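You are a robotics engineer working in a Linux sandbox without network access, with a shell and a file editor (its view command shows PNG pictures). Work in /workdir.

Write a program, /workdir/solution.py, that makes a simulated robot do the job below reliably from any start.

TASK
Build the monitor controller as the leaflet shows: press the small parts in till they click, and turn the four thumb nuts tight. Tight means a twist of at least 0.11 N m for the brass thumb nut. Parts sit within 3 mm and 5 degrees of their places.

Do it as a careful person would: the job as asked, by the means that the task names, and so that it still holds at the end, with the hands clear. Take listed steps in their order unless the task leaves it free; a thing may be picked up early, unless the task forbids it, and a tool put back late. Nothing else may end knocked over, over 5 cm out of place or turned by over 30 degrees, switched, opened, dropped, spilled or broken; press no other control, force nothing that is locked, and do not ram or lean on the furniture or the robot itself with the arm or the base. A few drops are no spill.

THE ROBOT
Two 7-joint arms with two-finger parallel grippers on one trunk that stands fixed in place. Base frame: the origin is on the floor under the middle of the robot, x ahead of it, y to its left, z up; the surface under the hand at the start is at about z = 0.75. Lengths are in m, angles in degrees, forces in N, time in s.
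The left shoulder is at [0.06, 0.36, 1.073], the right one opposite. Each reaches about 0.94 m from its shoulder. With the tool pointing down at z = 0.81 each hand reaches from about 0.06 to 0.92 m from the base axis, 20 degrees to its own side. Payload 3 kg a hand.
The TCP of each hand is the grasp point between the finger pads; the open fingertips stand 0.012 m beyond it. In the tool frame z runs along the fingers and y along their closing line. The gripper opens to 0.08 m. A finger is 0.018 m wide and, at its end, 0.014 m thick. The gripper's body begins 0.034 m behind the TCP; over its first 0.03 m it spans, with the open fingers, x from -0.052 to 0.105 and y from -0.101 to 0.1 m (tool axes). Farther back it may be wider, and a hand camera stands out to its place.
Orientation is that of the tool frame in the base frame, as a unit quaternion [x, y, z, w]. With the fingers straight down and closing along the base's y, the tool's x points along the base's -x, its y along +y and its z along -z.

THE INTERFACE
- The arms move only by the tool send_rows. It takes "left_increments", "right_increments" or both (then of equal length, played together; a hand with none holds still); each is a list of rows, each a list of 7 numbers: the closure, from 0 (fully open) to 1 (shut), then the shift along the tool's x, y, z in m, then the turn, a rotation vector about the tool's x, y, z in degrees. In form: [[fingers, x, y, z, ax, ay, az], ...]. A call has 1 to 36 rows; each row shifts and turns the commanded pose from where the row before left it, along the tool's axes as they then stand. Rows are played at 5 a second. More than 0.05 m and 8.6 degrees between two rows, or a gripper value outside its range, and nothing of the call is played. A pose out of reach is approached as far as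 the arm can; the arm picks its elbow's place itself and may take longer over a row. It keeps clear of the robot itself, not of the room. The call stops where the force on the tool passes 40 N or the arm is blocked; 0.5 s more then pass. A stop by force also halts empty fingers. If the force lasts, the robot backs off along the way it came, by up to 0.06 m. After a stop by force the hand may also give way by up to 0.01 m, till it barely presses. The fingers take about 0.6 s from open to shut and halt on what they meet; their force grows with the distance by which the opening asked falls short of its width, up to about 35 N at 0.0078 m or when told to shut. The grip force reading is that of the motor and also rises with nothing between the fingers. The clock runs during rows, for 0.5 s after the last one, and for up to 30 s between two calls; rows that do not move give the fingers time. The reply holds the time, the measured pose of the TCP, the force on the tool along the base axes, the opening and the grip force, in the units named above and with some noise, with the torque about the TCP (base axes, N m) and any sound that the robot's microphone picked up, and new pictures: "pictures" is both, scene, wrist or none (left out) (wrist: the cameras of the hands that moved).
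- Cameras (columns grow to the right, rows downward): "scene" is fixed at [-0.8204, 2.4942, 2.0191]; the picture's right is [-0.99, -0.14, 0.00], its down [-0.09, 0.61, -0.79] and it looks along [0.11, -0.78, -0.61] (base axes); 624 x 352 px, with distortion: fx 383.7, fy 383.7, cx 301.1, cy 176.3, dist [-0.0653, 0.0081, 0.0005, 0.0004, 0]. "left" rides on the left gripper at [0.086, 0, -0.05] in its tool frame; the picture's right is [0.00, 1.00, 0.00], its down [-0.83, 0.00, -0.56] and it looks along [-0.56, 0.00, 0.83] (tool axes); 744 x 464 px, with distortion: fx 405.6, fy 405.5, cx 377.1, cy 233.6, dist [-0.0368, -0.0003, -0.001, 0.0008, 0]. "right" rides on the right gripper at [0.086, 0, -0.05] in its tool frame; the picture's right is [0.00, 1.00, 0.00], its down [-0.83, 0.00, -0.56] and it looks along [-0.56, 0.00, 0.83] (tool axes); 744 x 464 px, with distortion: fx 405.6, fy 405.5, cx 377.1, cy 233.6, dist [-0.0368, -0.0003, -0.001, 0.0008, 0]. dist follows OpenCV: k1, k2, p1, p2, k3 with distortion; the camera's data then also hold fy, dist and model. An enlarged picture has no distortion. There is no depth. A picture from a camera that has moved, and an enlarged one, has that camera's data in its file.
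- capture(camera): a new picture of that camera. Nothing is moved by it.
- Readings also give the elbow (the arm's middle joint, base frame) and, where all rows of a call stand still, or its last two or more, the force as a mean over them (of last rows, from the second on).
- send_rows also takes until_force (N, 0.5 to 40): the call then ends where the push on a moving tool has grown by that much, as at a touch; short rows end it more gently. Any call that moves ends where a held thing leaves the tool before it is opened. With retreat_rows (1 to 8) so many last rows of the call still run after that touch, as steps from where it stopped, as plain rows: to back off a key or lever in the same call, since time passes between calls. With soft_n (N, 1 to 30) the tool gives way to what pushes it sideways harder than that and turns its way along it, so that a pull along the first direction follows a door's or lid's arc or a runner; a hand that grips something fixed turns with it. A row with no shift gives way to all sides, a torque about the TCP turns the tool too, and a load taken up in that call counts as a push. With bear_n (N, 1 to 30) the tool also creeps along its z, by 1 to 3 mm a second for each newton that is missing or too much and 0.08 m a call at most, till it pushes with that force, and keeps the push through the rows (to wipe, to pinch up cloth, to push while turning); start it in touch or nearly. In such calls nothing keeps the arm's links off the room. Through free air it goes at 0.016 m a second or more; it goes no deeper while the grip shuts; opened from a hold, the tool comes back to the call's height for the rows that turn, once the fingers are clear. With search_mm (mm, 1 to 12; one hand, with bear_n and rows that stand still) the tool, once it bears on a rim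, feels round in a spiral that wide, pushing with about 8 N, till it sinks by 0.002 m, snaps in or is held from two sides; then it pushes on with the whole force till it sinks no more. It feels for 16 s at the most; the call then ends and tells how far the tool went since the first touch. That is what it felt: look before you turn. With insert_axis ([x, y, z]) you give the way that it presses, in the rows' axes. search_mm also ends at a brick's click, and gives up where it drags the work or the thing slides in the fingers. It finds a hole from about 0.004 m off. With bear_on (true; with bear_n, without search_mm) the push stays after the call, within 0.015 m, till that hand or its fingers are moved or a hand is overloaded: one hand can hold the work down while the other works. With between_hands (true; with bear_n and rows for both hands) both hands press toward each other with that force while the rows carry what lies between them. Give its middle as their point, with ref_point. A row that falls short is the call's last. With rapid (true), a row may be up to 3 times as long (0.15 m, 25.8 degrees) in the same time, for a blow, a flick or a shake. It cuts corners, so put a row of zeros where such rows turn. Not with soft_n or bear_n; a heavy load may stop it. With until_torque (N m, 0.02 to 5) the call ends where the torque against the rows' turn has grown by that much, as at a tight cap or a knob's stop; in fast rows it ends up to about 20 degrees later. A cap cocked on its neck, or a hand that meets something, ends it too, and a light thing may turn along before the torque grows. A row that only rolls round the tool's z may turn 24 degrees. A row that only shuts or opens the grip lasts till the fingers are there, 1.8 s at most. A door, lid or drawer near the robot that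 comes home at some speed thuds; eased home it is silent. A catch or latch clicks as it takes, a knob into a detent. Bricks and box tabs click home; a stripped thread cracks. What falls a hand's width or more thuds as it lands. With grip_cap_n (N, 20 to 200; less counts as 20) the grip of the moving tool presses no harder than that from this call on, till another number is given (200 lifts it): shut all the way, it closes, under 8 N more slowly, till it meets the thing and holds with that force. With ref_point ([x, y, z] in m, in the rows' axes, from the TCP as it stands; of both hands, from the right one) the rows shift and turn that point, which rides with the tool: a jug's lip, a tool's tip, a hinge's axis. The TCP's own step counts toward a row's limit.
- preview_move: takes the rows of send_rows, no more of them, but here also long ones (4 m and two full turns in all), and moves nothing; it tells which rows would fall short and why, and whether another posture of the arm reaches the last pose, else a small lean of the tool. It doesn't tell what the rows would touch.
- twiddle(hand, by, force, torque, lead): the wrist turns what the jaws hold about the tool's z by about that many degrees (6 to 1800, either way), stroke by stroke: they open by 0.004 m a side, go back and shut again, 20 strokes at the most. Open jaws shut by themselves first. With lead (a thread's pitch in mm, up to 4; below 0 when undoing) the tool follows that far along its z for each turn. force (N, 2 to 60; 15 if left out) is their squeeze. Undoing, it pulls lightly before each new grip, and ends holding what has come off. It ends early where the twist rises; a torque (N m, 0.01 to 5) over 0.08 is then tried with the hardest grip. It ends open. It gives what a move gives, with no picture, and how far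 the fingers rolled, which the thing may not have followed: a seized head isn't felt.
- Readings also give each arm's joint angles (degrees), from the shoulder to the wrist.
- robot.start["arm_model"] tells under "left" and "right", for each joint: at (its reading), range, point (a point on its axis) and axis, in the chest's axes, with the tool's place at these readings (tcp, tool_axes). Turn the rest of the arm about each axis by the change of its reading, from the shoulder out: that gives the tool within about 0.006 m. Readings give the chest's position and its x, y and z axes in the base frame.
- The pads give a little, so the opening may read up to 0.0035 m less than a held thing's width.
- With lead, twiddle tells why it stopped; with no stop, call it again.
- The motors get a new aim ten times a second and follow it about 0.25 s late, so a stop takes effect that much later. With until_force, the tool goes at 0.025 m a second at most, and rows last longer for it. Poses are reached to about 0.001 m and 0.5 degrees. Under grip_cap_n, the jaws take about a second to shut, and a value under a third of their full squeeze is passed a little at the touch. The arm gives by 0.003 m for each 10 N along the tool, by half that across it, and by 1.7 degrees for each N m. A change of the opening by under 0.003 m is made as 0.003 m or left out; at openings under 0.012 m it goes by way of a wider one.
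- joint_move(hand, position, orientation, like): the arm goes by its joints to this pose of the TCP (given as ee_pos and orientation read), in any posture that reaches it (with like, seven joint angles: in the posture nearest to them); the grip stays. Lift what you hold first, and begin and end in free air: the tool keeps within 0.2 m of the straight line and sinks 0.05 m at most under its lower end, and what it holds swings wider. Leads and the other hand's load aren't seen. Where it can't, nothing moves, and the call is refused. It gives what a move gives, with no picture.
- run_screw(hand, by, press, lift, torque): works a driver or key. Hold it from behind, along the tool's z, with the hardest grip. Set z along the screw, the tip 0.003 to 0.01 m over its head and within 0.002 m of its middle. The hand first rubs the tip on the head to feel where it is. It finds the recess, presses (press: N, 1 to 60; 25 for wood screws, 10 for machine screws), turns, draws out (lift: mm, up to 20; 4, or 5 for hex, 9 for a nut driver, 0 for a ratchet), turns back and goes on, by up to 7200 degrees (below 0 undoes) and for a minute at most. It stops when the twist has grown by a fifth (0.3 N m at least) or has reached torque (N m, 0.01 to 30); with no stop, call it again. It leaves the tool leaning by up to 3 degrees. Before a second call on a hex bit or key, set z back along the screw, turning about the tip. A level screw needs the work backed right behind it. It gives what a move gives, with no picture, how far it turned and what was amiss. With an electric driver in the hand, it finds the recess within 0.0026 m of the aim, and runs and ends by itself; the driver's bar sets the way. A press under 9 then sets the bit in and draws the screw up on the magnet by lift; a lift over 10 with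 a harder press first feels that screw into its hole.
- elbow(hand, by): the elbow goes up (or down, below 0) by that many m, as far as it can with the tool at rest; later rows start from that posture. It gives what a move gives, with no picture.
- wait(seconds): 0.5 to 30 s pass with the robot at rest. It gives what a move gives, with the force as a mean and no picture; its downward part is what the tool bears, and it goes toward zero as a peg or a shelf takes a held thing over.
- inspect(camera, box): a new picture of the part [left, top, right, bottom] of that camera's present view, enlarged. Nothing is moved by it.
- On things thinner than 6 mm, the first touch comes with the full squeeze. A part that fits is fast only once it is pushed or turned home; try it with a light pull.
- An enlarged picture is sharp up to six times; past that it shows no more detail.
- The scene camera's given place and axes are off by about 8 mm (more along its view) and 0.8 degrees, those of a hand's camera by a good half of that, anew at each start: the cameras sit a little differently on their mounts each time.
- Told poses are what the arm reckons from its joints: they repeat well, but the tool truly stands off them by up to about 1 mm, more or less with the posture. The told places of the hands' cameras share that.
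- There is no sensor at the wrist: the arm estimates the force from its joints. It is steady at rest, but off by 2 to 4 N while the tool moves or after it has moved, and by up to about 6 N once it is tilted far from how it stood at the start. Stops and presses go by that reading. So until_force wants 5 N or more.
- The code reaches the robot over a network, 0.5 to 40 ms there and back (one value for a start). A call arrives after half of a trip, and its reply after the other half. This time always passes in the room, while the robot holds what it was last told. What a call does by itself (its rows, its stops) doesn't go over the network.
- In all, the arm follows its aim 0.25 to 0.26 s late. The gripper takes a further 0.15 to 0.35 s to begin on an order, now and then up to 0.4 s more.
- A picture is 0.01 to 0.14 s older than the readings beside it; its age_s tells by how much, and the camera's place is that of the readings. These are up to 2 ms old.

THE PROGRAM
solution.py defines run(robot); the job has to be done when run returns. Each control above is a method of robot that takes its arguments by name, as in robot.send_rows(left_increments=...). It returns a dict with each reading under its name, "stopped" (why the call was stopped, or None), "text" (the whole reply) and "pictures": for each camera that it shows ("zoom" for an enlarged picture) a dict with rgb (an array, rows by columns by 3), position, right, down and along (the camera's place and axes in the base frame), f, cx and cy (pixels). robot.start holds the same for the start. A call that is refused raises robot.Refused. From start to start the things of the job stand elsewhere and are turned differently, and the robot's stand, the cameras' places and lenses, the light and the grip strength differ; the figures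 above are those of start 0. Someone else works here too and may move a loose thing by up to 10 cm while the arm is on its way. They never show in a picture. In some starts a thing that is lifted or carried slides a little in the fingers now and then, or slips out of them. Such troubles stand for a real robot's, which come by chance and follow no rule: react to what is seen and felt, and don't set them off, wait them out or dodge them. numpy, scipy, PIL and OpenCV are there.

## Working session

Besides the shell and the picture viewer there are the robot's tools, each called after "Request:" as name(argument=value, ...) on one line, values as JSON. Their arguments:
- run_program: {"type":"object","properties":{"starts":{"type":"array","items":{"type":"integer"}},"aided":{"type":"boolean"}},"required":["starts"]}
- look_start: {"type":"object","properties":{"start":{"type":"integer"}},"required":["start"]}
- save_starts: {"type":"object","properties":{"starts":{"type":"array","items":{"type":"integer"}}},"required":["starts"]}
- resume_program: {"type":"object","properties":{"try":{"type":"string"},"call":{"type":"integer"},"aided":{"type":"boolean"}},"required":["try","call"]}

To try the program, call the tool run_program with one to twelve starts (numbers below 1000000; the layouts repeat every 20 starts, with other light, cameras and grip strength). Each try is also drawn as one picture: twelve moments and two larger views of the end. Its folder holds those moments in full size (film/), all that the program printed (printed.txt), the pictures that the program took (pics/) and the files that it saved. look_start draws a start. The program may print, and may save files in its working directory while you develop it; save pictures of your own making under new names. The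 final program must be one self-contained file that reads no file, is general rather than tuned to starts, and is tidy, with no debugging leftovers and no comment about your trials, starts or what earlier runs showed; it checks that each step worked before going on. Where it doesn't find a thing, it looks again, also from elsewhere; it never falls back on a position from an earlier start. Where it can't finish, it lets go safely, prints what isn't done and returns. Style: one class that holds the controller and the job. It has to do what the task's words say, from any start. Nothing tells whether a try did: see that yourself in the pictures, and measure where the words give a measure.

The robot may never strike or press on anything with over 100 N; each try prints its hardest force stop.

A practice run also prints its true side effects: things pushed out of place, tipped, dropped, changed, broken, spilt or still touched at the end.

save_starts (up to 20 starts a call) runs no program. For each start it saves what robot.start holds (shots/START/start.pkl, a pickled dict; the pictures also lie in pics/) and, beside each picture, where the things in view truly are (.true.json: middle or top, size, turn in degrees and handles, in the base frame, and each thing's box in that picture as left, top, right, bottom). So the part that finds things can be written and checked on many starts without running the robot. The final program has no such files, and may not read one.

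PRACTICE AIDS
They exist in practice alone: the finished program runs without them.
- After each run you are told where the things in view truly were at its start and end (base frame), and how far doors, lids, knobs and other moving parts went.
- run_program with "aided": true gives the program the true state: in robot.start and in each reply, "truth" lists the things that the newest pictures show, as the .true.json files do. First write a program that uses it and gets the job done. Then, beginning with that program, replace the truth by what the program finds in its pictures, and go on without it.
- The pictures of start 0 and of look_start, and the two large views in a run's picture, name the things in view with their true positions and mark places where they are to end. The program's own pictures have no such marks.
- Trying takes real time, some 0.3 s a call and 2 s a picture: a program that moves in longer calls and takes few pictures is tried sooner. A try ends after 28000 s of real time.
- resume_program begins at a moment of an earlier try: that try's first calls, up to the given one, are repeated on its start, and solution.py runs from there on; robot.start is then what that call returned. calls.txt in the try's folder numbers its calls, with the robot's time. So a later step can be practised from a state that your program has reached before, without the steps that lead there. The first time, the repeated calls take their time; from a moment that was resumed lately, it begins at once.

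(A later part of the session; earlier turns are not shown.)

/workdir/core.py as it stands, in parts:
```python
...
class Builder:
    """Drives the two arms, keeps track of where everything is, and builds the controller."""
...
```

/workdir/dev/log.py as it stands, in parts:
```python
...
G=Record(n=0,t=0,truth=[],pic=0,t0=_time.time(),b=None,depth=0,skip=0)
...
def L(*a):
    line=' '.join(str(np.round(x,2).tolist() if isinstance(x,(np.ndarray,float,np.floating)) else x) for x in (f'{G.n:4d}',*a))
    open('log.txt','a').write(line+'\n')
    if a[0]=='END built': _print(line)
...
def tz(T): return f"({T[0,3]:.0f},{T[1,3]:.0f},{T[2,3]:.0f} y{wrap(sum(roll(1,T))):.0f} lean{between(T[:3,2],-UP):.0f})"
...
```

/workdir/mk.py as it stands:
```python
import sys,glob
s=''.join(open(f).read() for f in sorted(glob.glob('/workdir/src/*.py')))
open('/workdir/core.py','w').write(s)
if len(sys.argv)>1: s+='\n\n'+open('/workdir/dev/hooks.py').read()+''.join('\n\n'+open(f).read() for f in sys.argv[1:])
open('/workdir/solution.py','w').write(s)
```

```bash
cd /workdir && cat src/30_hand.py dev/log.py res.py dev/stop.py
```

```text
# The hand: its shape, its reach and the ways in which it can hold each part.

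def finger_solids(opening):
    return [piece for sign in (1, -1) for piece in (
        block("black", (18, 14), (-6, TIP), (0, sign * (opening / 2 + 7))),
        block("white", (22, 10), (-34, -6), (0, sign * (opening / 2 + 26)), (21, 8.5), (0, sign * (opening / 2 + 11.3))))]


@cache
def finger_form(opening):
    return shape(8, *finger_solids(opening))


@cache
def hand_form(opening):
    return shape(5, *finger_solids(opening), block("white", (44, 204), (-100, -34)),
                 block("black", (26, 36), (-88, -52), (-39, 0)), block("black", (84, 28), (-88, -55), (64, 0)),
                 rod("white", 116, (-240, -100), sides=8))


def finger_edges(sign):
    """The two edges of a fully open finger that its camera sees best."""
    x, y = np.array([1, 0, 0]), np.array([0, sign, 0])
    pad = block("black", (2, 2), (0, 2), (0, sign * 45))
    pad.edges = [(8.75 * x + 49.45 * y - 5 * UP, 8.75 * x + 49.15 * y + 7 * UP, x, unit(y - x), False),
                 (7.4 * x + 42.55 * y + 11 * UP, 7.4 * x + 47.55 * y + 11 * UP, x, UP, False)]
    return pad


FINGER_EDGES = shape(0.5, finger_edges(1), finger_edges(-1), sheer=5)
PAD_POINTS = np.array([(sign * x, 0, z) for sign in (1, -1) for x in range(3, 9) for z in (*range(-5, 2), *range(6, 12))])


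def shoulder(sign):
    return np.array([60, 360 * sign, 1073])


def roll(sign, tools):
    """About how far the last joint is from the middle of its range, and that middle as a heading."""
    out = tools[..., :3, 3] - shoulder(sign)
    middle = np.degrees(np.arctan2(out[..., 1], out[..., 0])) - 45 * sign
    yaw = np.degrees(np.arctan2(-tools[..., 1, 0] - tools[..., 0, 1], tools[..., 1, 1] - tools[..., 0, 0]))
    return wrap(yaw - middle), middle


def stretch(sign, tools):
    """How far the wrist is from the shoulder."""
    out, along = tools[..., :3, 3] - shoulder(sign), tools[..., :3, 2]
    return norm(out - 207 * along - 88 * unit(out - along * (out * along).sum(-1, keepdims=True)))


def strain(sign, tools):
    """How awkward poses are for an arm; infinite where it may not reach them."""
    along, reach, rolled = tools[..., :3, 2], stretch(sign, tools), abs(roll(sign, tools)[0])
    lean = np.degrees(np.arccos(np.clip(-along[..., 2], -1, 1)))
    apart = norm(tools[..., :2, 3] - 150 * along[..., :2] - parking(-sign)[:2, 3])
    cost = (lean / 40) ** 2 + (rolled / 150) ** 2 + (rolled / 140) ** 8 + np.maximum(reach - 620, 0) ** 2 / 4000
    return np.where((reach < 702) & (reach > 230) & (rolled < 158 - 0.6 * lean) & (lean < 95) & (apart > 250),
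                    cost + np.maximum(330 - apart, 0) / 60, np.inf)


def crowding(room):
    """The cost of passing something with so little room."""
    return 0.35 * max(3 - room, 0) ** 2 if room > 0.3 else np.inf


def parking(sign):
    return shift(400, 340 * sign, 1050) @ DOWN


def path(sign, start, end, stride):
    """Poses along a straight line, turning the way that keeps the last joint within its range."""
    ends = [np.r_[pose[:3, 3], rotation_vector(swing(-UP, pose[:3, 2]))[:2], sum(roll(sign, pose))]
            for pose in (start, end)]
    change = ends[1] - ends[0]
    count = int(max(norm(change[:3]) / stride, norm(change[3:]) / 7)) + 1
    return [shift(*at[:3]) @ turn(*at[3:5]) @ turn(z=at[5]) @ DOWN for at in np.linspace(*ends, count + 1)[1:]]


def hold(tips, yaws=(0,), offsets=(0,), leans=(0,), low=None, squeeze=200):
    """From above: heights of the fingertips, closing directions, offsets and leans. For handing the
    part over: the height up to which the fingers may cover it."""
    return Record(tips=tips, yaws=yaws, offsets=offsets, leans=leans, low=low, squeeze=squeeze)


HOLDS = {
    "base": hold([30], offsets=(-63, 63), squeeze=20),
    "board": hold([-4.5, -3.5, -2.6], (0, 180), (0, -8, 8, -18, 18, -30, 30), squeeze=20),
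    "heat sink": hold([7.5, 11.5], (0, 90), leans=(0, -12, 12), low=6),
    "red module": hold([14.5], (0, 180), low=13),
    "blue module": hold([14.5], (0, 180), low=13),
    "fuse": hold([11.8], offsets=(0, -5.5, 5.5), low=10.3),
    "jumper": hold([17.5], low=14.5),
    "spacer": hold([16, 20], leans=(0, -15, 15, -30, 30), low=14, squeeze=25),
    "cover": hold([-2.5, -0.2], offsets=(0, -8, 8), squeeze=20),
    "nut": hold([5.6], low=4.2, squeeze=20),
}


def make_grasp(name, pose, askew=0, cost=0):
    """A tool pose in the frame of a part, centred on what lies between the fingers.

    The hand comes askew by an angle, and the part lines up with it as the fingers shut.
    """
    form = HEAT_SINK_HULL if name == "heat sink" else FORMS[name]
    points = apply(inverse(pose), np.vstack([form.frame, form.skin.point]))
    held = points[(abs(points[:, 0]) < 9) & (points[:, 2] < TIP), 1]
    low, high = (held.min(), held.max()) if len(held) else (0, 0)
    touch = min((distance(form, inverse(pose), PAD_POINTS + [0, y, 0]) < 0).sum() for y in (low + 1, high - 1))
    pose = pose @ shift(y=(low + high) / 2)
    return Record(pose=pose, approach=pose @ shift(z=TIP - 4) @ turn(x=askew) @ shift(z=4 - TIP), width=high - low,
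                  opening=round(max(high - low + 6 + abs(askew) / 6, 13)), touch=touch,
                  cost=cost + 40 / (touch + 4) + abs(askew) / 12)


@cache
def top_grasps(name):
    way = HOLDS[name]
    return [make_grasp(name, shift(z=tips) @ turn(z=yaw) @ DOWN @ turn(y=lean) @ shift(offset, 0, -TIP),
                       cost=abs(lean) / 8 + abs(offset) / 30)
            for tips, yaw, offset, lean in product(way.tips, way.yaws, way.offsets, way.leans)]


@cache
def low_grasps(name):
    """Grasps from the side or from below that leave the top of a part free."""
    low = HOLDS[name].low
    if low is None:
        return []
    yaws = [0] if name in ROUND else range(0, 360, 90)
    poses = [shift(z=low - 9) @ turn(z=yaw) @ DOWN @ turn(y=-90) @ shift(z=depth - TIP)
             for yaw, depth in product(yaws, (3.5, 2, 0.5))]
    grasps = [make_grasp(name, pose) for pose in poses + [turn(z=yaw) @ shift(z=low - TIP) for yaw in (0, 90)]]
    return [grasp for grasp in grasps if grasp.touch > 3]


@cache
def any_grasps(name):
    """All grasps that are good enough to move a part to a better place."""
    if HOLDS[name].low is None:
        return top_grasps(name)
    ways = (DOWN, turn(x=90) @ DOWN, turn(z=90) @ DOWN)[:2 if name in ROUND else 3]
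    poses = [shift(*FORMS[name].middle) @ way @ turn(y=lean) @ turn(z=flip) @ shift(offset, 0, depth - TIP)
             for way, lean, flip, offset, depth in product(ways, range(0, 360, 15), (0, 180), (0, -5.5, 5.5),
                                                           (3.5, 2, 0.5, -1.5, -4))]
    poses = [pose for pose in poses if make_grasp(name, pose).touch > 7]
    return [make_grasp(name, pose, askew) for pose in poses for askew in (0, -12, 12)]


import time as _time, base64 as _b64
G=Record(n=0,t=0,truth=[],pic=0,t0=_time.time(),b=None,depth=0,skip=0)
KEYS={'base':'base','board':'green con','heat sink':'sink','red module':'red f','blue module':'blue a','fuse':'fuse','jumper':'jumper','spacer':'spacer','cover':'cover','nut':'nut'}
class Proxy:
    def __init__(s,r): s._r=r; s.start=r.start; s.Refused=r.Refused
    def __getattr__(s,k):
        f=getattr(s._r,k)
        def g(**a):
            G.n+=1; r=f(**a); G.t=r.get('t',G.t)
            if r.get('truth'): G.truth=r['truth']
            if k=='inspect': return r
            G.last=r
            if r.get('heard'): L('heard',r['heard'])
            if r['stopped'] and "row's line" not in r['stopped']: L('STOP',k,r['stopped'])
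            if k=='twiddle':
                h=a['hand']; L('twiddle',np.array(r[h+'_ee_pos'])*1000,[l for l in r['text'].split('\n') if 'rolled' in l or 'strokes' in l],r[h+'_wrist_torque'])
            if k=='elbow': L('elbow',a['hand'],r[a['hand']+'_elbow'])
            for h in ('left','right'):
                if abs(r[h+'_elbow'][1])>0.47: L('ELBOW OUT',h,r[h+'_elbow'])
            return r
        return g
def L(*a):
    line=' '.join(str(np.round(x,2).tolist() if isinstance(x,(np.ndarray,float,np.floating)) else x) for x in (f'{G.n:4d}',*a))
    open('log.txt','a').write(line+'\n')
    if a[0]=='END built': _print(line)
_print=print
def print(*a,**k): _print(G.n,*a,flush=True); L('!!',*a)
def pz(T): return f"({T[0,3]:.1f},{T[1,3]:.1f},{T[2,3]:.1f} y{heading(T[:3,0]):.1f} t{between(T[:3,2],UP):.1f})"
def tz(T): return f"({T[0,3]:.0f},{T[1,3]:.0f},{T[2,3]:.0f} y{wrap(sum(roll(1,T))):.0f} lean{between(T[:3,2],-UP):.0f})"
def vs_truth(name,pose):
    m=apply(pose,FORMS[name].middle); c=[(norm(m-np.array(t['centre'])*1000),t) for t in G.truth if KEYS[name] in t['name']]
    if not c: return ''
    e,t=min(c,key=lambda x:x[0]); return f"truth{(np.array(t['centre'])*1000-m).round(1).tolist()} y{t['yaw']} t{t['tilt']}"
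def overlay(views,items,tag):
    ims=[]
    for v in views[:4]:
        im=np.clip(v.rgb[...,::-1]*1.2,0,255).astype(np.uint8).copy()
        for F,Q in items:
            f=trace(v,F,Q,max(.4,2*norm(Q[:3,3]-v.eye[:3,3])/v.focal))
            for p,s in zip(project(v,f[:,:3]),f[:,7]): cv2.circle(im,tuple(np.round(p*16).astype(int)),18,(0,int(255*s),int(255*(1-s))),-1,cv2.LINE_AA,4)
        ims.append(cv2.rotate(im,cv2.ROTATE_180))
    cv2.imwrite(f'o{G.n:04d}_{tag.replace(" ","")}.jpg',np.hstack(ims),[cv2.IMWRITE_JPEG_QUALITY,80])
_polish=polish
def polish(views,name,pose,spread,axes=np.eye(4),restarts=10):
    s,Q=_polish(views,name,pose,spread,axes,restarts)
    if G.stack[-1] not in ('candidates',) and not (G.stack[-1]=='study' and restarts==0):
        mid=FORMS[name].middle; d=(apply(Q,mid)-apply(pose,mid))@axes[:3,:3]; r=rotation_vector(Q@inverse(pose))@axes[:3,:3]
        L(G.stack[-1],name,round(s,2),pz(Q),'moved',d.round(1),r.round(1),vs_truth(name,Q)); overlay(views,[(FORMS[name],Q)],G.stack[-1]+'_'+name)
    return s,Q
G.stack=['']
def wrapm(name,before=None,after=None):
    f=getattr(Builder,name)
    def g(self,*a,**k):
        x=before(self,*a,**k) if before else None
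        G.stack.append(name)
        try: r=f(self,*a,**k)
        finally: G.stack.pop()
        if after: after(self,r,x,*a,**k)
        return r
    setattr(Builder,name,g)
def state(b):
    th=lambda t:dict(name=t.name,pose=t.pose,seat=getattr(t,'seat',None))
    return dict(n=G.n,built=[th(t) for t in b.built],loose=[th(t) for t in b.loose],mat=b.mat,leaflet=b.leaflet,surveys=b.surveys,
        hands=[dict(aim=h.aim,mount=h.mount,gain=h.gain,closure=h.closure,lens={k:(v if k!='rgb' else v.shape) for k,v in h.lens.items()}) for h in b.hands])
def b_install(b,st):
    L('=====',st.name,len(b.built),'sim',G.t,'real',round(_time.time()-G.t0)); keep(f's{len(b.built):02d}_{G.n}',state(b))
wrapm('install',b_install)
def a_stock(b,r,x,views):
    L('stock',round(_time.time()-x),'s',pz(b.base.pose),*[f"{t.name}{apply(t.pose,t.form.middle).round().astype(int).tolist()}" for t in b.loose])
    for v in views: v.screens=[]
    for k in (0,4): overlay(views[k:k+4],[(t.form,t.pose) for t in b.loose+b.built]+b.fixtures[1:],f'stock{k}')
wrapm('take_stock',lambda *a:_time.time(),a_stock)
wrapm('orient',None,lambda b,r,x:L('mat',pz(b.mat),'leaflet',pz(inverse(b.mat)@b.leaflet),[(h.mount[:3,3].round(1).tolist(),h.gain.round(2).tolist()) for h in b.hands]))
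for _n in ('candidates','study','sight_load','hand_over','confirm'): wrapm(_n)
wrapm('take',lambda b,t,p:L('take',t.name,p.hand.side,tz(p.tool),'cost',round(p.cost,1),'touch',p.grasp.touch,'room',round(b.room(p.tool,p.grasp,b.obstacles(t)),1)),lambda b,r,x,t,p:L('  held',p.hand.width,'of',round(p.grasp.width,1),'miss',(r@p.grasp.pose)[:3,3].round(1)))
def a_work(b,r,x,views,name,**k):
    h=b.host(name); d=inverse(x)@b.base.pose
    L('work',h.name,round(rating(views,h.name,h.pose),2),pz(b.base.pose),'moved',d[:3,3].round(1),rotation_vector(d).round(1),vs_truth(h.name,h.pose)); overlay(views,[(h.form,h.pose)],'work')
wrapm('sight_work',lambda b,*a,**k:b.base.pose,a_work)
def a_feel(b,r,x,hand,goal,*a,**k):
    if r or G.stack[-1] in('insert','press'):
        if G.stack[-1]=='insert' and not r and not a and not k: return
        L('feel',G.stack[-1],'touch' if r else 'free','left',(hand.tool-goal)[:3,3].round(1),'F',G.last[hand.side+'_contact_force'],'h %.1f'%((inverse(b.base.pose)@hand.load.pose)[2,3]-G.seat[2,3]) if hand.load and G.stack[-1]=='insert' else '')
wrapm('feel',None,a_feel)
def b_insert(b,hand,st): G.seat=st.seat; L('insert',hand.side,'width',hand.width)
wrapm('insert',b_insert,lambda b,r,x,hand,st:L('  in',tz(hand.tool),b.clicked))
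wrapm('press',lambda *a:L('press'))
wrapm('set_down',None,lambda b,r,x,hand,st:L('set down',tz(hand.tool)))
def run(robot):
    b=G.b=Builder(Proxy(robot)) if not RESUME else resume(robot)
    try: b.build()
    finally: L('END built',len(b.built)-1,'of',len(STAGES),'sim',G.t,'real',round(_time.time()-G.t0))
RESUME=None
def resume(robot):
    S=_pickle.loads(_b64.b64decode(RESUME)); G.n=S['n']; px=Proxy(robot); px.start=dict(robot.start)
    px.start['pictures']={s:{**h['lens'],'rgb':np.zeros(h['lens']['rgb'])} for s,h in zip(('left','right'),S['hands'])}
    b=Builder(px)
    for h,x in zip(b.hands,S['hands']): h.aim,h.mount,h.gain,h.closure=x['aim'],x['mount'],x['gain'],x['closure']
    mk=lambda t:Record(form=FORMS[t['name']],**t)
    b.built=[mk(t) for t in S['built']]; b.base=b.built[0]; b.loose=[mk(t) for t in S['loose']]; b.mat,b.leaflet,b.surveys=S['mat'],S['leaflet'],S['surveys']
    b.fixtures=[(MAT_FORM,shift(z=-1.5)@b.mat),(LEAFLET_FORM,b.leaflet),*[(f,b.mat) for f in MAT_FITTINGS]]
    b.orient=lambda:None
    return b
# python3 res.py runs/NNN_startX stage_index [extra dev scripts] -> builds solution.py for resume_program
import sys,glob,base64,subprocess,pickle
f=sorted(glob.glob(f'{sys.argv[1]}/s{int(sys.argv[2]):02d}_*.pkl'),key=lambda f:int(f.split('_')[-1][:-4]))[0]
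open('/workdir/dev/_res.py','w').write('RESUME='+repr(base64.b64encode(open(f,'rb').read()).decode())+'\n')
subprocess.run(['python3','/workdir/mk.py','dev/log.py','dev/_res.py']+sys.argv[3:]); print('call',f.split('_')[-1][:-4])
_rec=Builder.recover
def _stop(self,st):
    G.fails=getattr(G,'fails',0)+1
    if G.fails>MAXFAIL: raise SystemExit
    _rec(self,st)
Builder.recover=_stop
MAXFAIL=0
```

```bash
cd /workdir && cat src/20_vision.py src/25_search.py
```

```text
# Vision: a view is a picture with the pose of its camera and the hand that hides some of it.

def paint_maps(rgb):
    """How well each pixel matches each paint, from 0 to 1; light and dark have no bounds."""
    hue, saturation, value = cv2.split(cv2.cvtColor(rgb, cv2.COLOR_RGB2HSV))
    channels = (((hue + 60) % 360 - 60, 4), (saturation, 0.1), (value, 14))
    maps = np.zeros((len(PAINTS),) + hue.shape, np.float32)
    for paint, *ranges in COLOURS:
        match = 1
        for (channel, blur), (low, high) in zip(channels, ranges):
            match = match * np.clip(np.minimum(channel - low, high - channel) / blur + 0.5, 0, 1)
        maps[PAINTS.index(paint)] = np.maximum(maps[PAINTS.index(paint)], match)
    maps[-1] = np.log(110 / (value + 12)) / 0.2 + 0.5
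    maps[-2] = 5 - maps[-1]
    return maps.transpose(1, 2, 0)


def make_view(picture, tool, mount, gain, hand_form):
    """Its levels hold the colours, the paint shares and, last, where the hand isn't in the way."""
    rgb = cv2.GaussianBlur(picture["rgb"].astype(np.float32), (0, 0), 0.7) * np.float32(gain)
    centre = np.array([picture["cx"], picture["cy"]])
    pixels = np.dstack(np.meshgrid(np.arange(4, rgb.shape[1], 8), np.arange(4, rgb.shape[0], 8)))
    rays = np.dstack([(pixels - centre) / picture["f"], np.ones(pixels.shape[:2])])
    hidden = hides(hand_form, np.eye(4), mount[:3, 3], apply(mount, 300 * rays.reshape(-1, 3)))
    free = cv2.resize(cv2.erode(np.float32(~hidden).reshape(pixels.shape[:2]), None), rgb.shape[1::-1])
    free[:8] = free[-8:] = free[:, :8] = free[:, -8:] = 0
    levels = [np.dstack([rgb, paint_maps(rgb), free])]
    while len(levels) < 5:
        levels.append(cv2.pyrDown(levels[-1]))
    return Record(rgb=rgb, levels=levels, focal=picture["f"], centre=centre, tool=tool, eye=tool @ mount,
                  hand=(hand_form, tool), screens=[])


def project(view, points):
    local = apply(inverse(view.eye), points)
    return local[..., :2] / np.maximum(local[..., 2:], 1) * view.focal + view.centre


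def sample(view, pixels, level=0):
    """The colours and paint shares at some pixels (rows by columns by 2)."""
    return cv2.remap(view.levels[level], np.float32(pixels / 2 ** level), None, cv2.INTER_LINEAR,
                     borderMode=cv2.BORDER_REPLICATE)


def in_sight(view, form, pose, points):
    """The indices of those points of a shape that the picture shows."""
    pixels = project(view, points)
    shown = np.flatnonzero(((pixels > 2) & (pixels < np.array(view.rgb.shape[1::-1]) - 3)).all(1))
    for screen in [(form, pose), view.hand, *view.screens]:
        shown = shown[~hides(*screen, view.eye[:3, 3], points[shown])]
    return shown


def trace(view, form, pose, reach):
    """Looks for each visible edge of a shape within reach of where the pose puts it.

    Gives, per sample, its place, the direction across it, the offset of the edge found and its strength.
    """
    edge = form.edge
    rays = apply(inverse(pose), view.eye[:3, 3]) - edge.point
    left, right = (rays * edge.left).sum(1) > 0, (rays * edge.right).sum(1) > 0
    used = np.flatnonzero((left != right) | (left & ~edge.smooth))
    used = used[in_sight(view, form, pose, apply(pose, edge.point[used]))]
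    if len(used) < 3:
        return np.zeros((0, 9))
    points = apply(pose, edge.point[used])
    across = unit(np.cross(rays[used], edge.along[used]))
    across *= np.sign((across * (edge.left + edge.right)[used]).sum(1, keepdims=True) + 1e-9)
    across = across @ pose[:3, :3].T
    flat = across @ view.eye[:3, :2]
    pixel_size = apply(inverse(view.eye), points)[:, 2] / view.focal * norm(flat)
    stride = max(reach / np.median(pixel_size) / 8, 0.8)
    steps = np.arange(-10, 11)
    line = sample(view, project(view, points)[:, None] + unit(flat)[:, None] * (steps * stride)[:, None],
                  int(np.clip(np.log2(stride) + 0.3, 0, 4)))
    rows = np.arange(len(used))
    colour, paint = line[..., :3], line[rows, :, 3 + edge.paint[used]]
    change = colour[:, 2:] - colour[:, :-2]
    change = norm(2 * change - change.mean(2, keepdims=True))
    strength = change[:, 1:-1] / ((colour[:, 4:] + colour[:, :-4]).mean(2) / 2 + 25)
    strength = strength ** 2 / (strength ** 2 + 0.2 ** 2)
    strength *= np.where((left != right)[used, None], 0.3 + 0.7 * np.clip(paint[:, :-4] - paint[:, 4:], 0, 1), 0.7)
    strength *= (change[:, 1:-1] >= change[:, :-2]) & (change[:, 1:-1] >= change[:, 2:])
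    best = np.argmax(strength * np.exp(-(steps[2:-2] * stride * pixel_size[:, None] / reach) ** 2), axis=1)
    before, at, after = (change[rows, best + k] for k in range(3))
    offset = steps[best + 2] + np.clip((after - before) / (2 * (2 * at - before - after) + 1e-6), -1, 1)
    return np.c_[points, across, offset * stride * pixel_size, strength[rows, best], pixel_size, used]


def trusts(found, reach):
    """The weight of each traced sample; a whole picture counts as a dozen or so measurements."""
    offset, strength, pixel_size = found[:, 6:9].T
    noise = 0.08 + 0.5 * pixel_size
    return strength / (1 + (offset / np.maximum(reach / 3, noise / 2)) ** 2) / noise ** 2 * 16 / (len(found) + 20)


def fit(views, form, pose, spread, reach=3.0, axes=np.eye(4), finest=0.3):
    """Moves a shape onto the edges in the views.

    spread is how far the first pose may be off: three shifts and three turns along the given axes.
    """
    stiffness = np.diag(1 / np.r_[spread[:3], np.radians(spread[3:])] ** 2)
    frame = np.kron(np.eye(2), axes[:3, :3])
    stiffness, moved = frame @ stiffness @ frame.T, np.zeros(6)
    pixel_size = min(norm(apply(pose, form.middle) - view.eye[:3, 3]) / view.focal for view in views)
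    finest = max(finest, 2 * pixel_size)
    for scale in [*np.geomspace(max(reach, finest), finest, 2 + int(3 * np.log2(max(reach / finest, 1)))), finest]:
        middle = apply(pose, form.middle)
        matrix, pull = stiffness.copy(), -stiffness @ moved
        for view in views:
            found = trace(view, form, pose, scale)
            levers = np.c_[found[:, 3:6], np.cross(found[:, :3] - middle, found[:, 3:6])]
            weighted = levers.T * trusts(found, scale) / (1 + scale / 0.6) ** 2 * 2.25
            matrix += weighted @ levers
            pull += weighted @ found[:, 6]
        step = np.linalg.solve(matrix, pull)
        moved += step
        pose = shift(*(middle + step[:3])) @ turn(*np.degrees(step[3:])) @ shift(*-middle) @ pose
    return pose


def agreement(views, form, pose):
    """How well a shape explains the views, from 0 to 1: by its outline, its inner edges and its paints."""
    sums = np.zeros((2, 3))
    for view in views:
        eye = view.eye[:3, 3]
        size = norm(apply(pose, form.middle) - eye) / view.focal
        found = trace(view, form, pose, max(0.4, 2 * size))
        met = found[:, 7] / (1 + (found[:, 6] / (0.3 + size / 2)) ** 2)
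        inner = hides(form, pose, eye, 2 * (found[:, :3] + 2 * found[:, 3:6]) - eye)
        points = apply(pose, form.skin.point)
        used = np.flatnonzero((unit(eye - points) * (form.skin.normal @ pose[:3, :3].T)).sum(1) > 0.25)
        used = used[in_sight(view, form, pose, points[used])]
        paints = sample(view, project(view, points)[:, None])[used, 0, 3 + form.skin.paint[used]]
        sums += np.transpose([(share.sum(), len(share)) for share in (met[~inner], met[inner], np.clip(paints, 0, 1))])
    return sums[0] / (sums[1] + 4)


def rating(views, name, pose):
    """The agreement as one number, a little higher for the side that is usually up."""
    ups = (pose @ np.array(TWINS[name]))[:, 2, :3] @ USUAL_UP.get(name, UP)
    return agreement(views, FORMS[name], pose) @ [0.55, 0.2, 0.25] + 0.03 * (ups.max() > 0.9)


def glance(views, form, poses, reach):
    """A quick, rough score for many poses of a shape."""
    edge, skin = form.edge, form.skin
    on_edge = np.random.default_rng(0).permutation(len(edge.point))[:260]
    on_skin = np.random.default_rng(0).permutation(len(skin.point))[:120]
    out = unit(edge.left + edge.right)[on_edge] * reach
    points = np.vstack([edge.point[on_edge] - out, edge.point[on_edge] + out, skin.point[on_skin]])
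    channels = 3 + np.r_[edge.paint[on_edge], edge.paint[on_edge], skin.paint[on_skin]]
    normals = np.vstack([edge.left[on_edge], edge.right[on_edge], skin.normal[on_skin]])
    offsets = (normals * np.vstack([edge.point[on_edge], edge.point[on_edge], skin.point[on_skin]])).sum(1)
    sums = np.zeros((4, len(poses)))
    for view in views:
        local = np.float32(inverse(view.eye) @ poses)
        level = int(np.clip(np.log2(reach * view.focal / np.median(norm(local[:, :3, 3]))) - 0.3, 0, 4))
        image = view.levels[level]
        x, y, z = (local[:, :3, :3] @ np.float32(points.T) + local[:, :3, 3:]).transpose(1, 0, 2)
        column, row = (np.clip((across / np.maximum(z, 1) * view.focal + middle) / 2 ** level + 0.5, 0, count - 1)
                       .astype(int) for across, middle, count in zip((x, y), view.centre, image.shape[1::-1]))
        inside, outside, paint = np.split(image[row, column, channels], [len(out), 2 * len(out)], axis=1)
        facing = -(local[:, :3, :3] * local[:, :3, 3:]).sum(1) @ normals.T > offsets
        left, right, front = np.split(facing, [len(out), 2 * len(out)], axis=1)
        free = np.split(image[row, column, -1], [len(out), 2 * len(out)], axis=1)
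        rim, front = (left != right) * free[0] * free[1], front * free[2]
        sums += [(rim * np.clip(inside - outside, -1, 1)).sum(1), rim.sum(1),
                 (front * np.clip(paint, 0, 1)).sum(1), front.sum(1)]
    return sums[0] / (sums[1] + 10) + 0.4 * sums[2] / (sums[3] + 10)


def mismatch(name, poses, pose):
    """About how far the surface of a part at each of some poses lies from where it is at one pose."""
    form, twins = FORMS[name], pose @ np.array(TWINS[name])
    traces = np.einsum("nij,tij->nt", poses[:, :3, :3], twins[:, :3, :3]).max(1)
    offsets = (poses - pose)[:, :3] @ np.r_[form.middle, 1]
    return norm(offsets) + np.sqrt(np.maximum(3 - traces, 0)) * norm(form.size) / 3


def distinct(name, poses, apart, count):
    """The first of these poses that lie so far apart."""
    chosen = []
    while len(poses) and len(chosen) < count:
        chosen.append(poses[0])
        poses = poses[mismatch(name, poses, poses[0]) > apart]
    return np.array(chosen)


@cache
def attitudes(name, level):
    """Ways that a part may lie, on one of its sides or anyhow. Large parts lie about level."""
    large = name in LARGE
    ups = [UP] if large else [up for up in product((0, 1, -1), repeat=3) if 0 < norm(up) <= (1 if level else 2)]
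    ways = [turn(z=yaw) @ (turn(x=180) if tuple(up) == (0, 0, -1) else swing(up, UP))
            for up in ups for yaw in range(0, 360, 6 if large else 15)]
    return distinct(name, np.array(ways) @ shift(*-FORMS[name].middle), 1, len(ways))


def climb(views, form, poses, start, freedom):
    """Improves rough poses by trial, within the freedom of three shifts and three turns; the best come first."""
    rng = np.random.default_rng(0)
    for spread in np.geomspace(start, 0.6, 6):
        steps = rng.normal(size=(len(poses), 12, 6)) * spread * 0.6 * freedom
        steps[:, 0] = 0
        turns = Rotation.from_rotvec(steps[..., 3:].reshape(-1, 3) * 2 / norm(form.size)).as_matrix()
        trials = np.tile(poses[:, None], (1, 12, 1, 1))
        trials[..., :3, :3] = turns.reshape(-1, 12, 3, 3) @ trials[..., :3, :3]
        trials[..., :3, 3] += steps[..., :3] + (poses[:, None, :3, :3] - trials[..., :3, :3]) @ form.middle
        scores = glance(views, form, trials.reshape(-1, 4, 4), max(spread, 1.2)).reshape(-1, 12)
        poses = trials[np.arange(len(poses)), scores.argmax(1)][np.argsort(-scores.max(1))]
    return poses


def grounded(form, poses, ground):
    """The same poses, raised or lowered till they touch a level."""
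    poses = np.array(poses)
    poses[..., 2, 3] = ground - (poses[..., 2, :3] @ form.corners.T).min(-1)
    return poses


def search(views, name, point, doubt, ground):
    """The best rating and pose of a part whose upper side is within doubt of a point."""
    form, rough = FORMS[name], HEAT_SINK_HULL if name == "heat sink" else FORMS[name]
    start, found = max(doubt / 4, 2), []
    for level in (True, False):
        ways = attitudes(name, level)
        poses = np.tile(ways, (max(int(12 * doubt * (1 if level else 3)) // len(ways), 1) + 1, 1, 1))
        upward = np.maximum(poses[:, 2, :3] @ rough.skin.normal.T, 0) * (rough.skin.paint == rough.paint) + 1e-6
        anchors = upward @ rough.skin.point / upward.sum(1, keepdims=True)
        strays = np.random.default_rng(0).uniform(-1, 1, (len(poses), 3)) * [doubt, doubt, min(doubt, 6)]
        strays[:len(ways)] = 0
        poses[:, :3, 3] = point + strays - np.einsum("nij,nj->ni", poses[:, :3, :3], anchors)
        poses = grounded(form, poses, ground) if level else poses
        poses = distinct(name, poses[np.argsort(-glance(views, rough, poses, 1.3 * start))], start, 24)
        poses = distinct(name, climb(views, rough, poses, start, [1, 1, 0, 0, 0, 1] if level else 1), 3, 5)
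        spread = [6, 6, 0.2, 0.7, 0.7, 20] if level else [6, 6, 6, 20, 20, 20]
        if rough is not form:
            hull = fit(views, rough, poses[0], spread, 2) @ shift(*form.middle)
            poses = distinct(name, hull @ CUBE_WAYS @ shift(*-form.middle), 3, 12)
            poses = grounded(form, poses, ground) if level else poses
        for pose in poses:
            pose = fit(views, form, fit(views, rough, pose, spread, 2), spread, 0.9)
            found.append((rating(views, name, pose) + 0.03 * level, pose))
    return best_of(found)


def best_of(found):
    return max(found, key=lambda one: one[0])


def polish(views, name, pose, spread, axes=np.eye(4), restarts=10):
    """Fits a part from a pose and from some around it; gives the best rating and pose."""
    form, rng = FORMS[name], np.random.default_rng(0)
    middle = placed(axes, apply(pose, form.middle))
    found = []
    for restart in range(restarts + 1):
        stray = rng.normal(size=6) * spread * (restart > 0)
        start = middle @ shift(*stray[:3]) @ turn(*stray[3:]) @ inverse(middle) @ pose
        fitted = fit(views, form, start, spread, 1 if restart else max(spread[:3]) + 0.5, axes)
        found.append((rating(views, name, fitted) - 0.04 * (restart > 0), fitted))
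    return best_of(found)


def best_views(views, point, count=4):
    """The nearest of the views that show a point."""
    shown = [view for view in views if sample(view, project(view, [[point]]), 3)[0, 0, -1] > 0.8]
    return sorted(shown, key=lambda view: norm(view.eye[:3, 3] - point) / view.focal)[:count]


def sweep(views, grid, height):
    """The mean of the views on a level grid of points, with how many of them see each point."""
    points = np.dstack([grid, np.full(grid.shape[:2], height)])
    total = 0
    for view in views:
        shown = sample(view, project(view, points), 1)
        total = total + np.dstack([shown[..., :-1] * shown[..., -1:], shown[..., -1]])
    return total[..., 3:-1] / np.maximum(total[..., -1:], 1e-3), total[..., -1]


def sightings(views, names, low, high, cell=2.0):
    """For each kind of part, the points within a box where its paint stands out, the clearest first."""
    grid = np.dstack(np.meshgrid(*(np.arange(a, b, cell) for a, b in zip(low[:2], high[:2]))))
    heights = np.arange(low[2], high[2], 3.5)
    maps = {name: [] for name in names}
    for height in heights:
        paints, seen = sweep(views, grid, height)
        trust = np.clip(seen / 2, 0, 1)
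        paints = np.dstack([np.clip(paints, 0, 1), paints[..., -1]])

        def blur(paint, width):
            return (cv2.GaussianBlur(paints[..., paint] * trust, (0, 0), width / cell)
                    / (cv2.GaussianBlur(trust, (0, 0), width / cell) + 1e-3))

        for name in names:
            paint, width = FORMS[name].paint, np.sqrt(np.prod(np.sort(FORMS[name].size)[1:])) / 4
            contrast = blur(paint, width) - blur(paint, 2.5 * width)
            if name == "spacer":
                contrast = np.maximum(contrast, 0.5 * (blur(-1, 1) - blur(-1, 3)) * blur(paint, 4) ** 2)
            maps[name].append(contrast * trust)
    found = {}
    for name, stack in maps.items():
        stack = np.array(stack)
        best = stack.max(0)
        rows, columns = np.nonzero((best >= cv2.dilate(best, np.ones((7, 7)))) & (best > 0.08))
        order = np.argsort(-best[rows, columns])
        found[name] = np.c_[grid[rows, columns], heights[stack.argmax(0)[rows, columns]], best[rows, columns]][order]
    return found


def find_mat(views):
    """The pose of the mat, or None if no blue patch has its size."""
    grid = np.dstack(np.meshgrid(np.arange(150, 1150, 5), np.arange(-750, 750, 5)))
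    paints, seen = sweep(views, grid, MAT)
    blue = np.uint8((paints[..., PAINTS.index("mat")] > 0.5) & (seen > 0.5))
    count, labels, sizes, _ = cv2.connectedComponentsWithStats(cv2.morphologyEx(blue, cv2.MORPH_OPEN, None))
    if count < 2:
        return None
    middle, size, angle = cv2.minAreaRect(np.float32(grid[labels == 1 + sizes[1:, -1].argmax()]))
    if abs(np.sort(size) - MAT_FORM.size[:2]).max() > 35:
        return None
    pose = shift(*middle, MAT) @ turn(z=wrap(angle + 90 * (size[0] > size[1]), 180))
    return fit(views, MAT_FORM, pose, [20, 20, 0.1, 0.02, 0.02, 3], reach=25)


def calibrate(views, mount, mat):
    """Where a camera truly sits on its hand, from the edges of the open fingers and of the mat."""
    stiffness = np.diag(1 / np.r_[5, 5, 5, np.radians([0.6, 0.6, 0.6]), 30, 30, 1, np.radians([0.05, 0.05, 3])] ** 2)
    moved = np.zeros(12)
    for reach in (12, 10, 8, 6, 4, 3, 2, 1.5, 1, 0.7, 0.5, 0.5):
        matrix, pull = stiffness.copy(), -stiffness @ moved
        for view in views:
            for form, pose, span in ((FINGER_EDGES, view.tool, reach), (MAT_FORM, mat, 2 * reach + 1)):
                hand = view.hand if form is MAT_FORM else (form, pose)
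                found = trace(Record(**{**vars(view), "eye": view.tool @ mount, "hand": hand}), form, pose, span)
                points, across = apply(inverse(view.tool), found[:, :3]), found[:, 3:6] @ view.tool[:3, :3]
                of_mat = np.c_[found[:, 3:6], np.cross(found[:, :3] - mat[:3, 3], found[:, 3:6])] * (form is MAT_FORM)
                levers = np.c_[-across, -np.cross(points - mount[:3, 3], across), of_mat]
                weighted = levers.T * trusts(found, span) / (1 + reach / 0.6) ** 2
                matrix += weighted @ levers
                pull += weighted @ found[:, 6]
        step = np.linalg.solve(matrix, pull)
        moved += step
        mount = placed(turn(*np.degrees(step[3:6])) @ mount, mount[:3, 3] + step[:3])
        mat = placed(turn(*np.degrees(step[9:])) @ mat, mat[:3, 3] + step[6:9])
    return mount, mat
```

```bash
cd /workdir && cat > dev/joints.py <<'EOF'
_send0=Builder.send
def _send(self,hand,poses,**o):
    try: return _send0(self,hand,poses,**o)
    finally:
        r=G.last; L('   j',hand.side,len(poses),tz(hand.tool),'elbow',hand.elbow.round().astype(int).tolist(),[round(x) for x in r[hand.side+'_joint angles']])
Builder.send=_send
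EOF
python3 res.py runs/028_start7 3 dev/stop.py dev/joints.py; cat runs/029_start7/log.txt | tail -30; cat runs/029_start7/calls.txt | tail -30 | cut -c1-200
```

```text
call 95
  95 ===== blue module 3 sim 0 real 56
 102 study blue module 0.6 (622.5,-135.3,759.5 y-18.8 t89.2) moved [-0.0, 0.0, 0.1] [0.7, -0.1, 0.2] truth[0.0, 1.1, 0.1] y161.0 t90
 102 take blue module right (624,-132,771 y71 lean1) cost 5.5 touch 18 room 3.4
 106 take blue module 0.65 (622.6,-135.1,759.5 y-18.8 t89.3) moved [0.1, 0.1, -0.0] [-0.1, 0.0, 0.0] truth[-0.1, 0.9, 0.1] y161.0 t90
 109   held 19.8 of 20.8 miss [0.4, 0.0, 0.1]
 111 sight_load blue module 0.67 (622.6,-135.0,784.0 y-19.1 t89.4) moved [0.0, -0.0, 0.2] [0.1, 0.2, -0.1] truth[-0.1, 0.8, 0.6] y161.0 t90
 114 elbow right [0.285, -0.351, 1.3099]
 115 sight_load blue module 0.63 (499.7,-0.2,887.0 y-11.1 t45.3) moved [-0.0, -0.0, 0.0] [0.1, 0.2, 0.0] truth[-1.7, 0.7, 0.2] y169.0 t45
 121 hand_over blue module 0.56 (499.1,-1.0,886.9 y-11.4 t45.6) moved [-0.6, -0.6, -0.1] [-0.2, -0.2, -0.3] truth[-1.1, 1.4, 0.4] y169.0 t45
 127 insert left width 4.9
 128 STOP send_rows stopped in row 2 (right hand): the arm was blocked (forearm on something outside); the commanded pose is now the measured one
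 128 ELBOW OUT right [0.2409, -0.4909, 1.3109]
 128 !! Trouble with the blue module: stopped in row 2 (right hand): the arm was blocked (forearm on something outside); the commanded pose is now the measured one
 128 END built 2 of 15 sim 202.8 real 103
99 162.5 s send_rows
100 162.6 s inspect
101 165.2 s send_rows
102 165.2 s inspect
103 167.5 s send_rows
104 171.8 s send_rows
105 173.3 s send_rows
106 173.4 s inspect
107 175.0 s send_rows
108 176.5 s send_rows
109 177.9 s send_rows
110 179.4 s send_rows
111 179.5 s inspect
112 180.9 s send_rows
113 183.1 s send_rows
114 185.0 s elbow
115 185.1 s inspect
116 187.7 s send_rows
117 189.0 s send_rows
118 190.8 s send_rows
119 190.8 s inspect
120 192.6 s send_rows
121 192.6 s inspect
122 194.1 s send_rows
123 195.7 s send_rows
124 197.0 s send_rows
125 198.3 s send_rows
126 199.7 s send_rows
127 201.2 s send_rows
128 202.8 s send_rows
```

Request:
resume_program(try="runs/028_start7", call=95, aided=true)

```text
start 7: the program ran to its end; ended at 202 s after 33 calls; force stops 1, the hardest at 40 N; side effects: ct audio is still touched; picture: runs/031_start7/film.png
truly, at the start (base frame, m): steel controller base middle [0.599, -0.001, 0.784], turned -90.0 degrees; green controller board middle [0.481, 0.002, 0.764], turned -115.0 degrees; white spacer middle [0.619, 0.417, 0.764], turned -129.0 degrees; white spacer middle [0.566, 0.426, 0.764], turned -112.0 degrees; white spacer middle [0.746, 0.258, 0.771], turned 70.0 degrees; white spacer middle [0.658, 0.138, 0.771], turned 43.0 degrees; clear cover middle [0.616, 0.26, 0.767], turned -90.0 degrees; black heat sink middle [0.486, 0.115, 0.766], turned 43.0 degrees; blue audio module middle [0.626, -0.124, 0.76], turned 161.0 degrees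; orange fuse middle [0.731, 0.041, 0.76], turned 43.0 degrees; brass thumb nut middle [0.755, -0.154, 0.763], turned 131.0 degrees; brass thumb nut middle [0.535, -0.199, 0.763], turned 12.0 degrees; brass thumb nut middle [0.643, -0.195, 0.763], turned -15.0 degrees; brass thumb nut middle [0.69, -0.266, 0.763], turned -117.0 degrees; blue kit board middle [0.598, 0.045, 0.758], turned -90.0 degrees
truly, at the end (base frame, m): steel controller base middle [0.599, -0.001, 0.784], turned -90.0 degrees; green controller board middle [0.6, 0.0, 0.779], turned -90.0 degrees; white spacer middle [0.619, 0.417, 0.764], turned -129.0 degrees; white spacer middle [0.566, 0.426, 0.764], turned -112.0 degrees; white spacer middle [0.746, 0.258, 0.771], turned 70.0 degrees; white spacer middle [0.658, 0.138, 0.771], turned 43.0 degrees; clear cover middle [0.616, 0.26, 0.767], turned -90.0 degrees; black heat sink middle [0.603, 0.012, 0.784], turned 90.0 degrees; blue audio module middle [0.498, 0.008, 0.895], turned 169.0 degrees; orange fuse middle [0.731, 0.041, 0.76], turned 43.0 degrees; brass thumb nut middle [0.755, -0.154, 0.763], turned 131.0 degrees; blue kit board middle [0.598, 0.045, 0.758], turned -90.0 degrees; leaflet middle [0.89, 0.04, 0.883], turned -90.0 degrees
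128 Trouble with the blue module: stopped in row 2 (right hand): the force on the tool passed its limit at 40 N (the readings are from after the stop); the commanded pose is now the measured one
 128 END built 2 of 15 sim 202.4 real 41
```

```bash
cd /workdir && cat runs/031_start7/log.txt | tail -40
```

```text
  95 ===== blue module 3 sim 0 real 0
  96    j right 3 (603,12,844 y90 lean0) elbow [300, -266, 1274] [15, 38, 22, 102, -19, 44, -44]
  97    j right 8 (605,-65,854 y41 lean0) elbow [274, -280, 1306] [16, 30, 13, 112, -10, 39, -7]
  98    j right 7 (607,-129,862 y-0 lean0) elbow [256, -288, 1325] [18, 25, 5, 118, -3, 37, 26]
  99    j right 2 (607,-129,862 y-0 lean0) elbow [256, -288, 1324] [18, 25, 5, 118, -3, 37, 26]
 101    j right 10 (620,-144,862 y60 lean0) elbow [270, -315, 1319] [6, 27, 15, 116, -11, 38, -32]
 102 study blue module 0.6 (622.5,-135.3,759.5 y-18.8 t89.1) moved [-0.0, 0.0, 0.1] [0.7, -0.2, 0.2] truth[0.0, 1.1, 0.1] y161.0 t90
 102 take blue module right (624,-132,771 y71 lean1) cost 5.5 touch 18 room 3.3
 103    j right 3 (624,-133,844 y71 lean1) elbow [283, -315, 1307] [5, 30, 17, 114, -13, 37, -41]
 104    j right 2 (624,-133,844 y71 lean1) elbow [283, -315, 1307] [5, 30, 17, 114, -13, 37, -41]
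 105    j right 5 (623,-133,799 y71 lean1) elbow [304, -310, 1285] [7, 35, 15, 114, -15, 33, -39]
 106 take blue module 0.65 (622.6,-135.2,759.5 y-18.7 t89.3) moved [0.1, 0.0, -0.1] [-0.1, 0.0, 0.1] truth[-0.1, 1.0, 0.1] y161.0 t90
 107    j right 5 (624,-132,780 y71 lean1) elbow [313, -308, 1273] [7, 38, 14, 113, -15, 31, -39]
 108    j right 5 (624,-132,771 y71 lean1) elbow [317, -306, 1268] [8, 39, 14, 112, -16, 30, -39]
 109    j right 2 (624,-132,771 y71 lean1) elbow [317, -306, 1268] [8, 39, 14, 112, -16, 30, -39]
 109   held 19.8 of 20.8 miss [-0.6, 0.0, 0.0]
 110    j right 5 (624,-132,795 y71 lean1) elbow [306, -309, 1282] [7, 36, 15, 113, -15, 32, -40]
 111 sight_load blue module 0.67 (622.7,-135.3,783.6 y-18.6 t89.7) moved [-0.0, -0.0, 0.1] [-0.1, 0.2, 0.1] truth[-0.2, 0.0, 0.0] y161.0 t90
 112    j right 4 (624,-132,846 y71 lean1) elbow [283, -315, 1308] [5, 30, 17, 114, -13, 38, -41]
 113    j right 8 (496,-6,898 y84 lean47) elbow [302, -420, 1284] [-31, 42, 65, 145, 4, -18, -73]
 114 elbow right [0.2851, -0.35, 1.3099]
 115 sight_load blue module 0.62 (499.4,-0.1,886.9 y-10.9 t45.4) moved [-0.0, -0.0, 0.0] [0.1, 0.2, 0.1] truth[-1.4, 0.6, 0.4] y169.0 t45
 116    j left 10 (501,97,981 y-15 lean45) elbow [132, 335, 1390] [54, -1, -32, 140, 67, 45, -45]
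 117    j left 2 (500,97,981 y-15 lean45) elbow [132, 335, 1391] [54, -1, -32, 140, 67, 45, -45]
 118    j left 6 (451,78,944 y-15 lean45) elbow [127, 329, 1391] [57, -2, -28, 146, 77, 40, -52]
 120    j left 6 (499,32,917 y-15 lean45) elbow [166, 261, 1365] [60, 13, -30, 134, 84, 44, -53]
 121 hand_over blue module 0.55 (498.6,-0.6,886.7 y-11.2 t45.5) moved [-0.6, -0.4, -0.2] [-0.1, -0.2, -0.3] truth[-0.6, 1.0, 0.6] y169.0 t46
 122    j left 4 (498,23,910 y-15 lean45) elbow [169, 253, 1362] [60, 14, -29, 133, 85, 44, -54]
 123    j left 4 (498,18,906 y-15 lean45) elbow [171, 248, 1359] [60, 15, -29, 132, 86, 44, -54]
 124    j left 2 (499,18,905 y-16 lean45) elbow [172, 247, 1358] [60, 15, -29, 132, 86, 44, -54]
 125    j right 2 (496,-6,897 y84 lean47) elbow [284, -349, 1310] [-8, 30, 30, 137, -58, -26, -7]
 126    j right 4 (492,-21,902 y84 lean47) elbow [278, -359, 1316] [-11, 29, 31, 139, -61, -26, -6]
 127    j right 5 (471,-94,938 y84 lean47) elbow [234, -403, 1346] [-31, 21, 41, 144, -84, -28, 10]
 127 insert left width 4.9
 128 STOP send_rows stopped in row 2 (right hand): the force on the tool passed its limit at 40 N (the readings are from after the stop); the commanded pose is now the measured one
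 128 ELBOW OUT right [0.2412, -0.4931, 1.3111]
 128    j right 8 (464,-87,939 y84 lean45) elbow [241, -493, 1311] [-56, 36, 67, 146, -84, -10, 3]
 128 !! Trouble with the blue module: stopped in row 2 (right hand): the force on the tool passed its limit at 40 N (the readings are from after the stop); the commanded pose is now the measured one
 128 END built 2 of 15 sim 202.4 real 41
```

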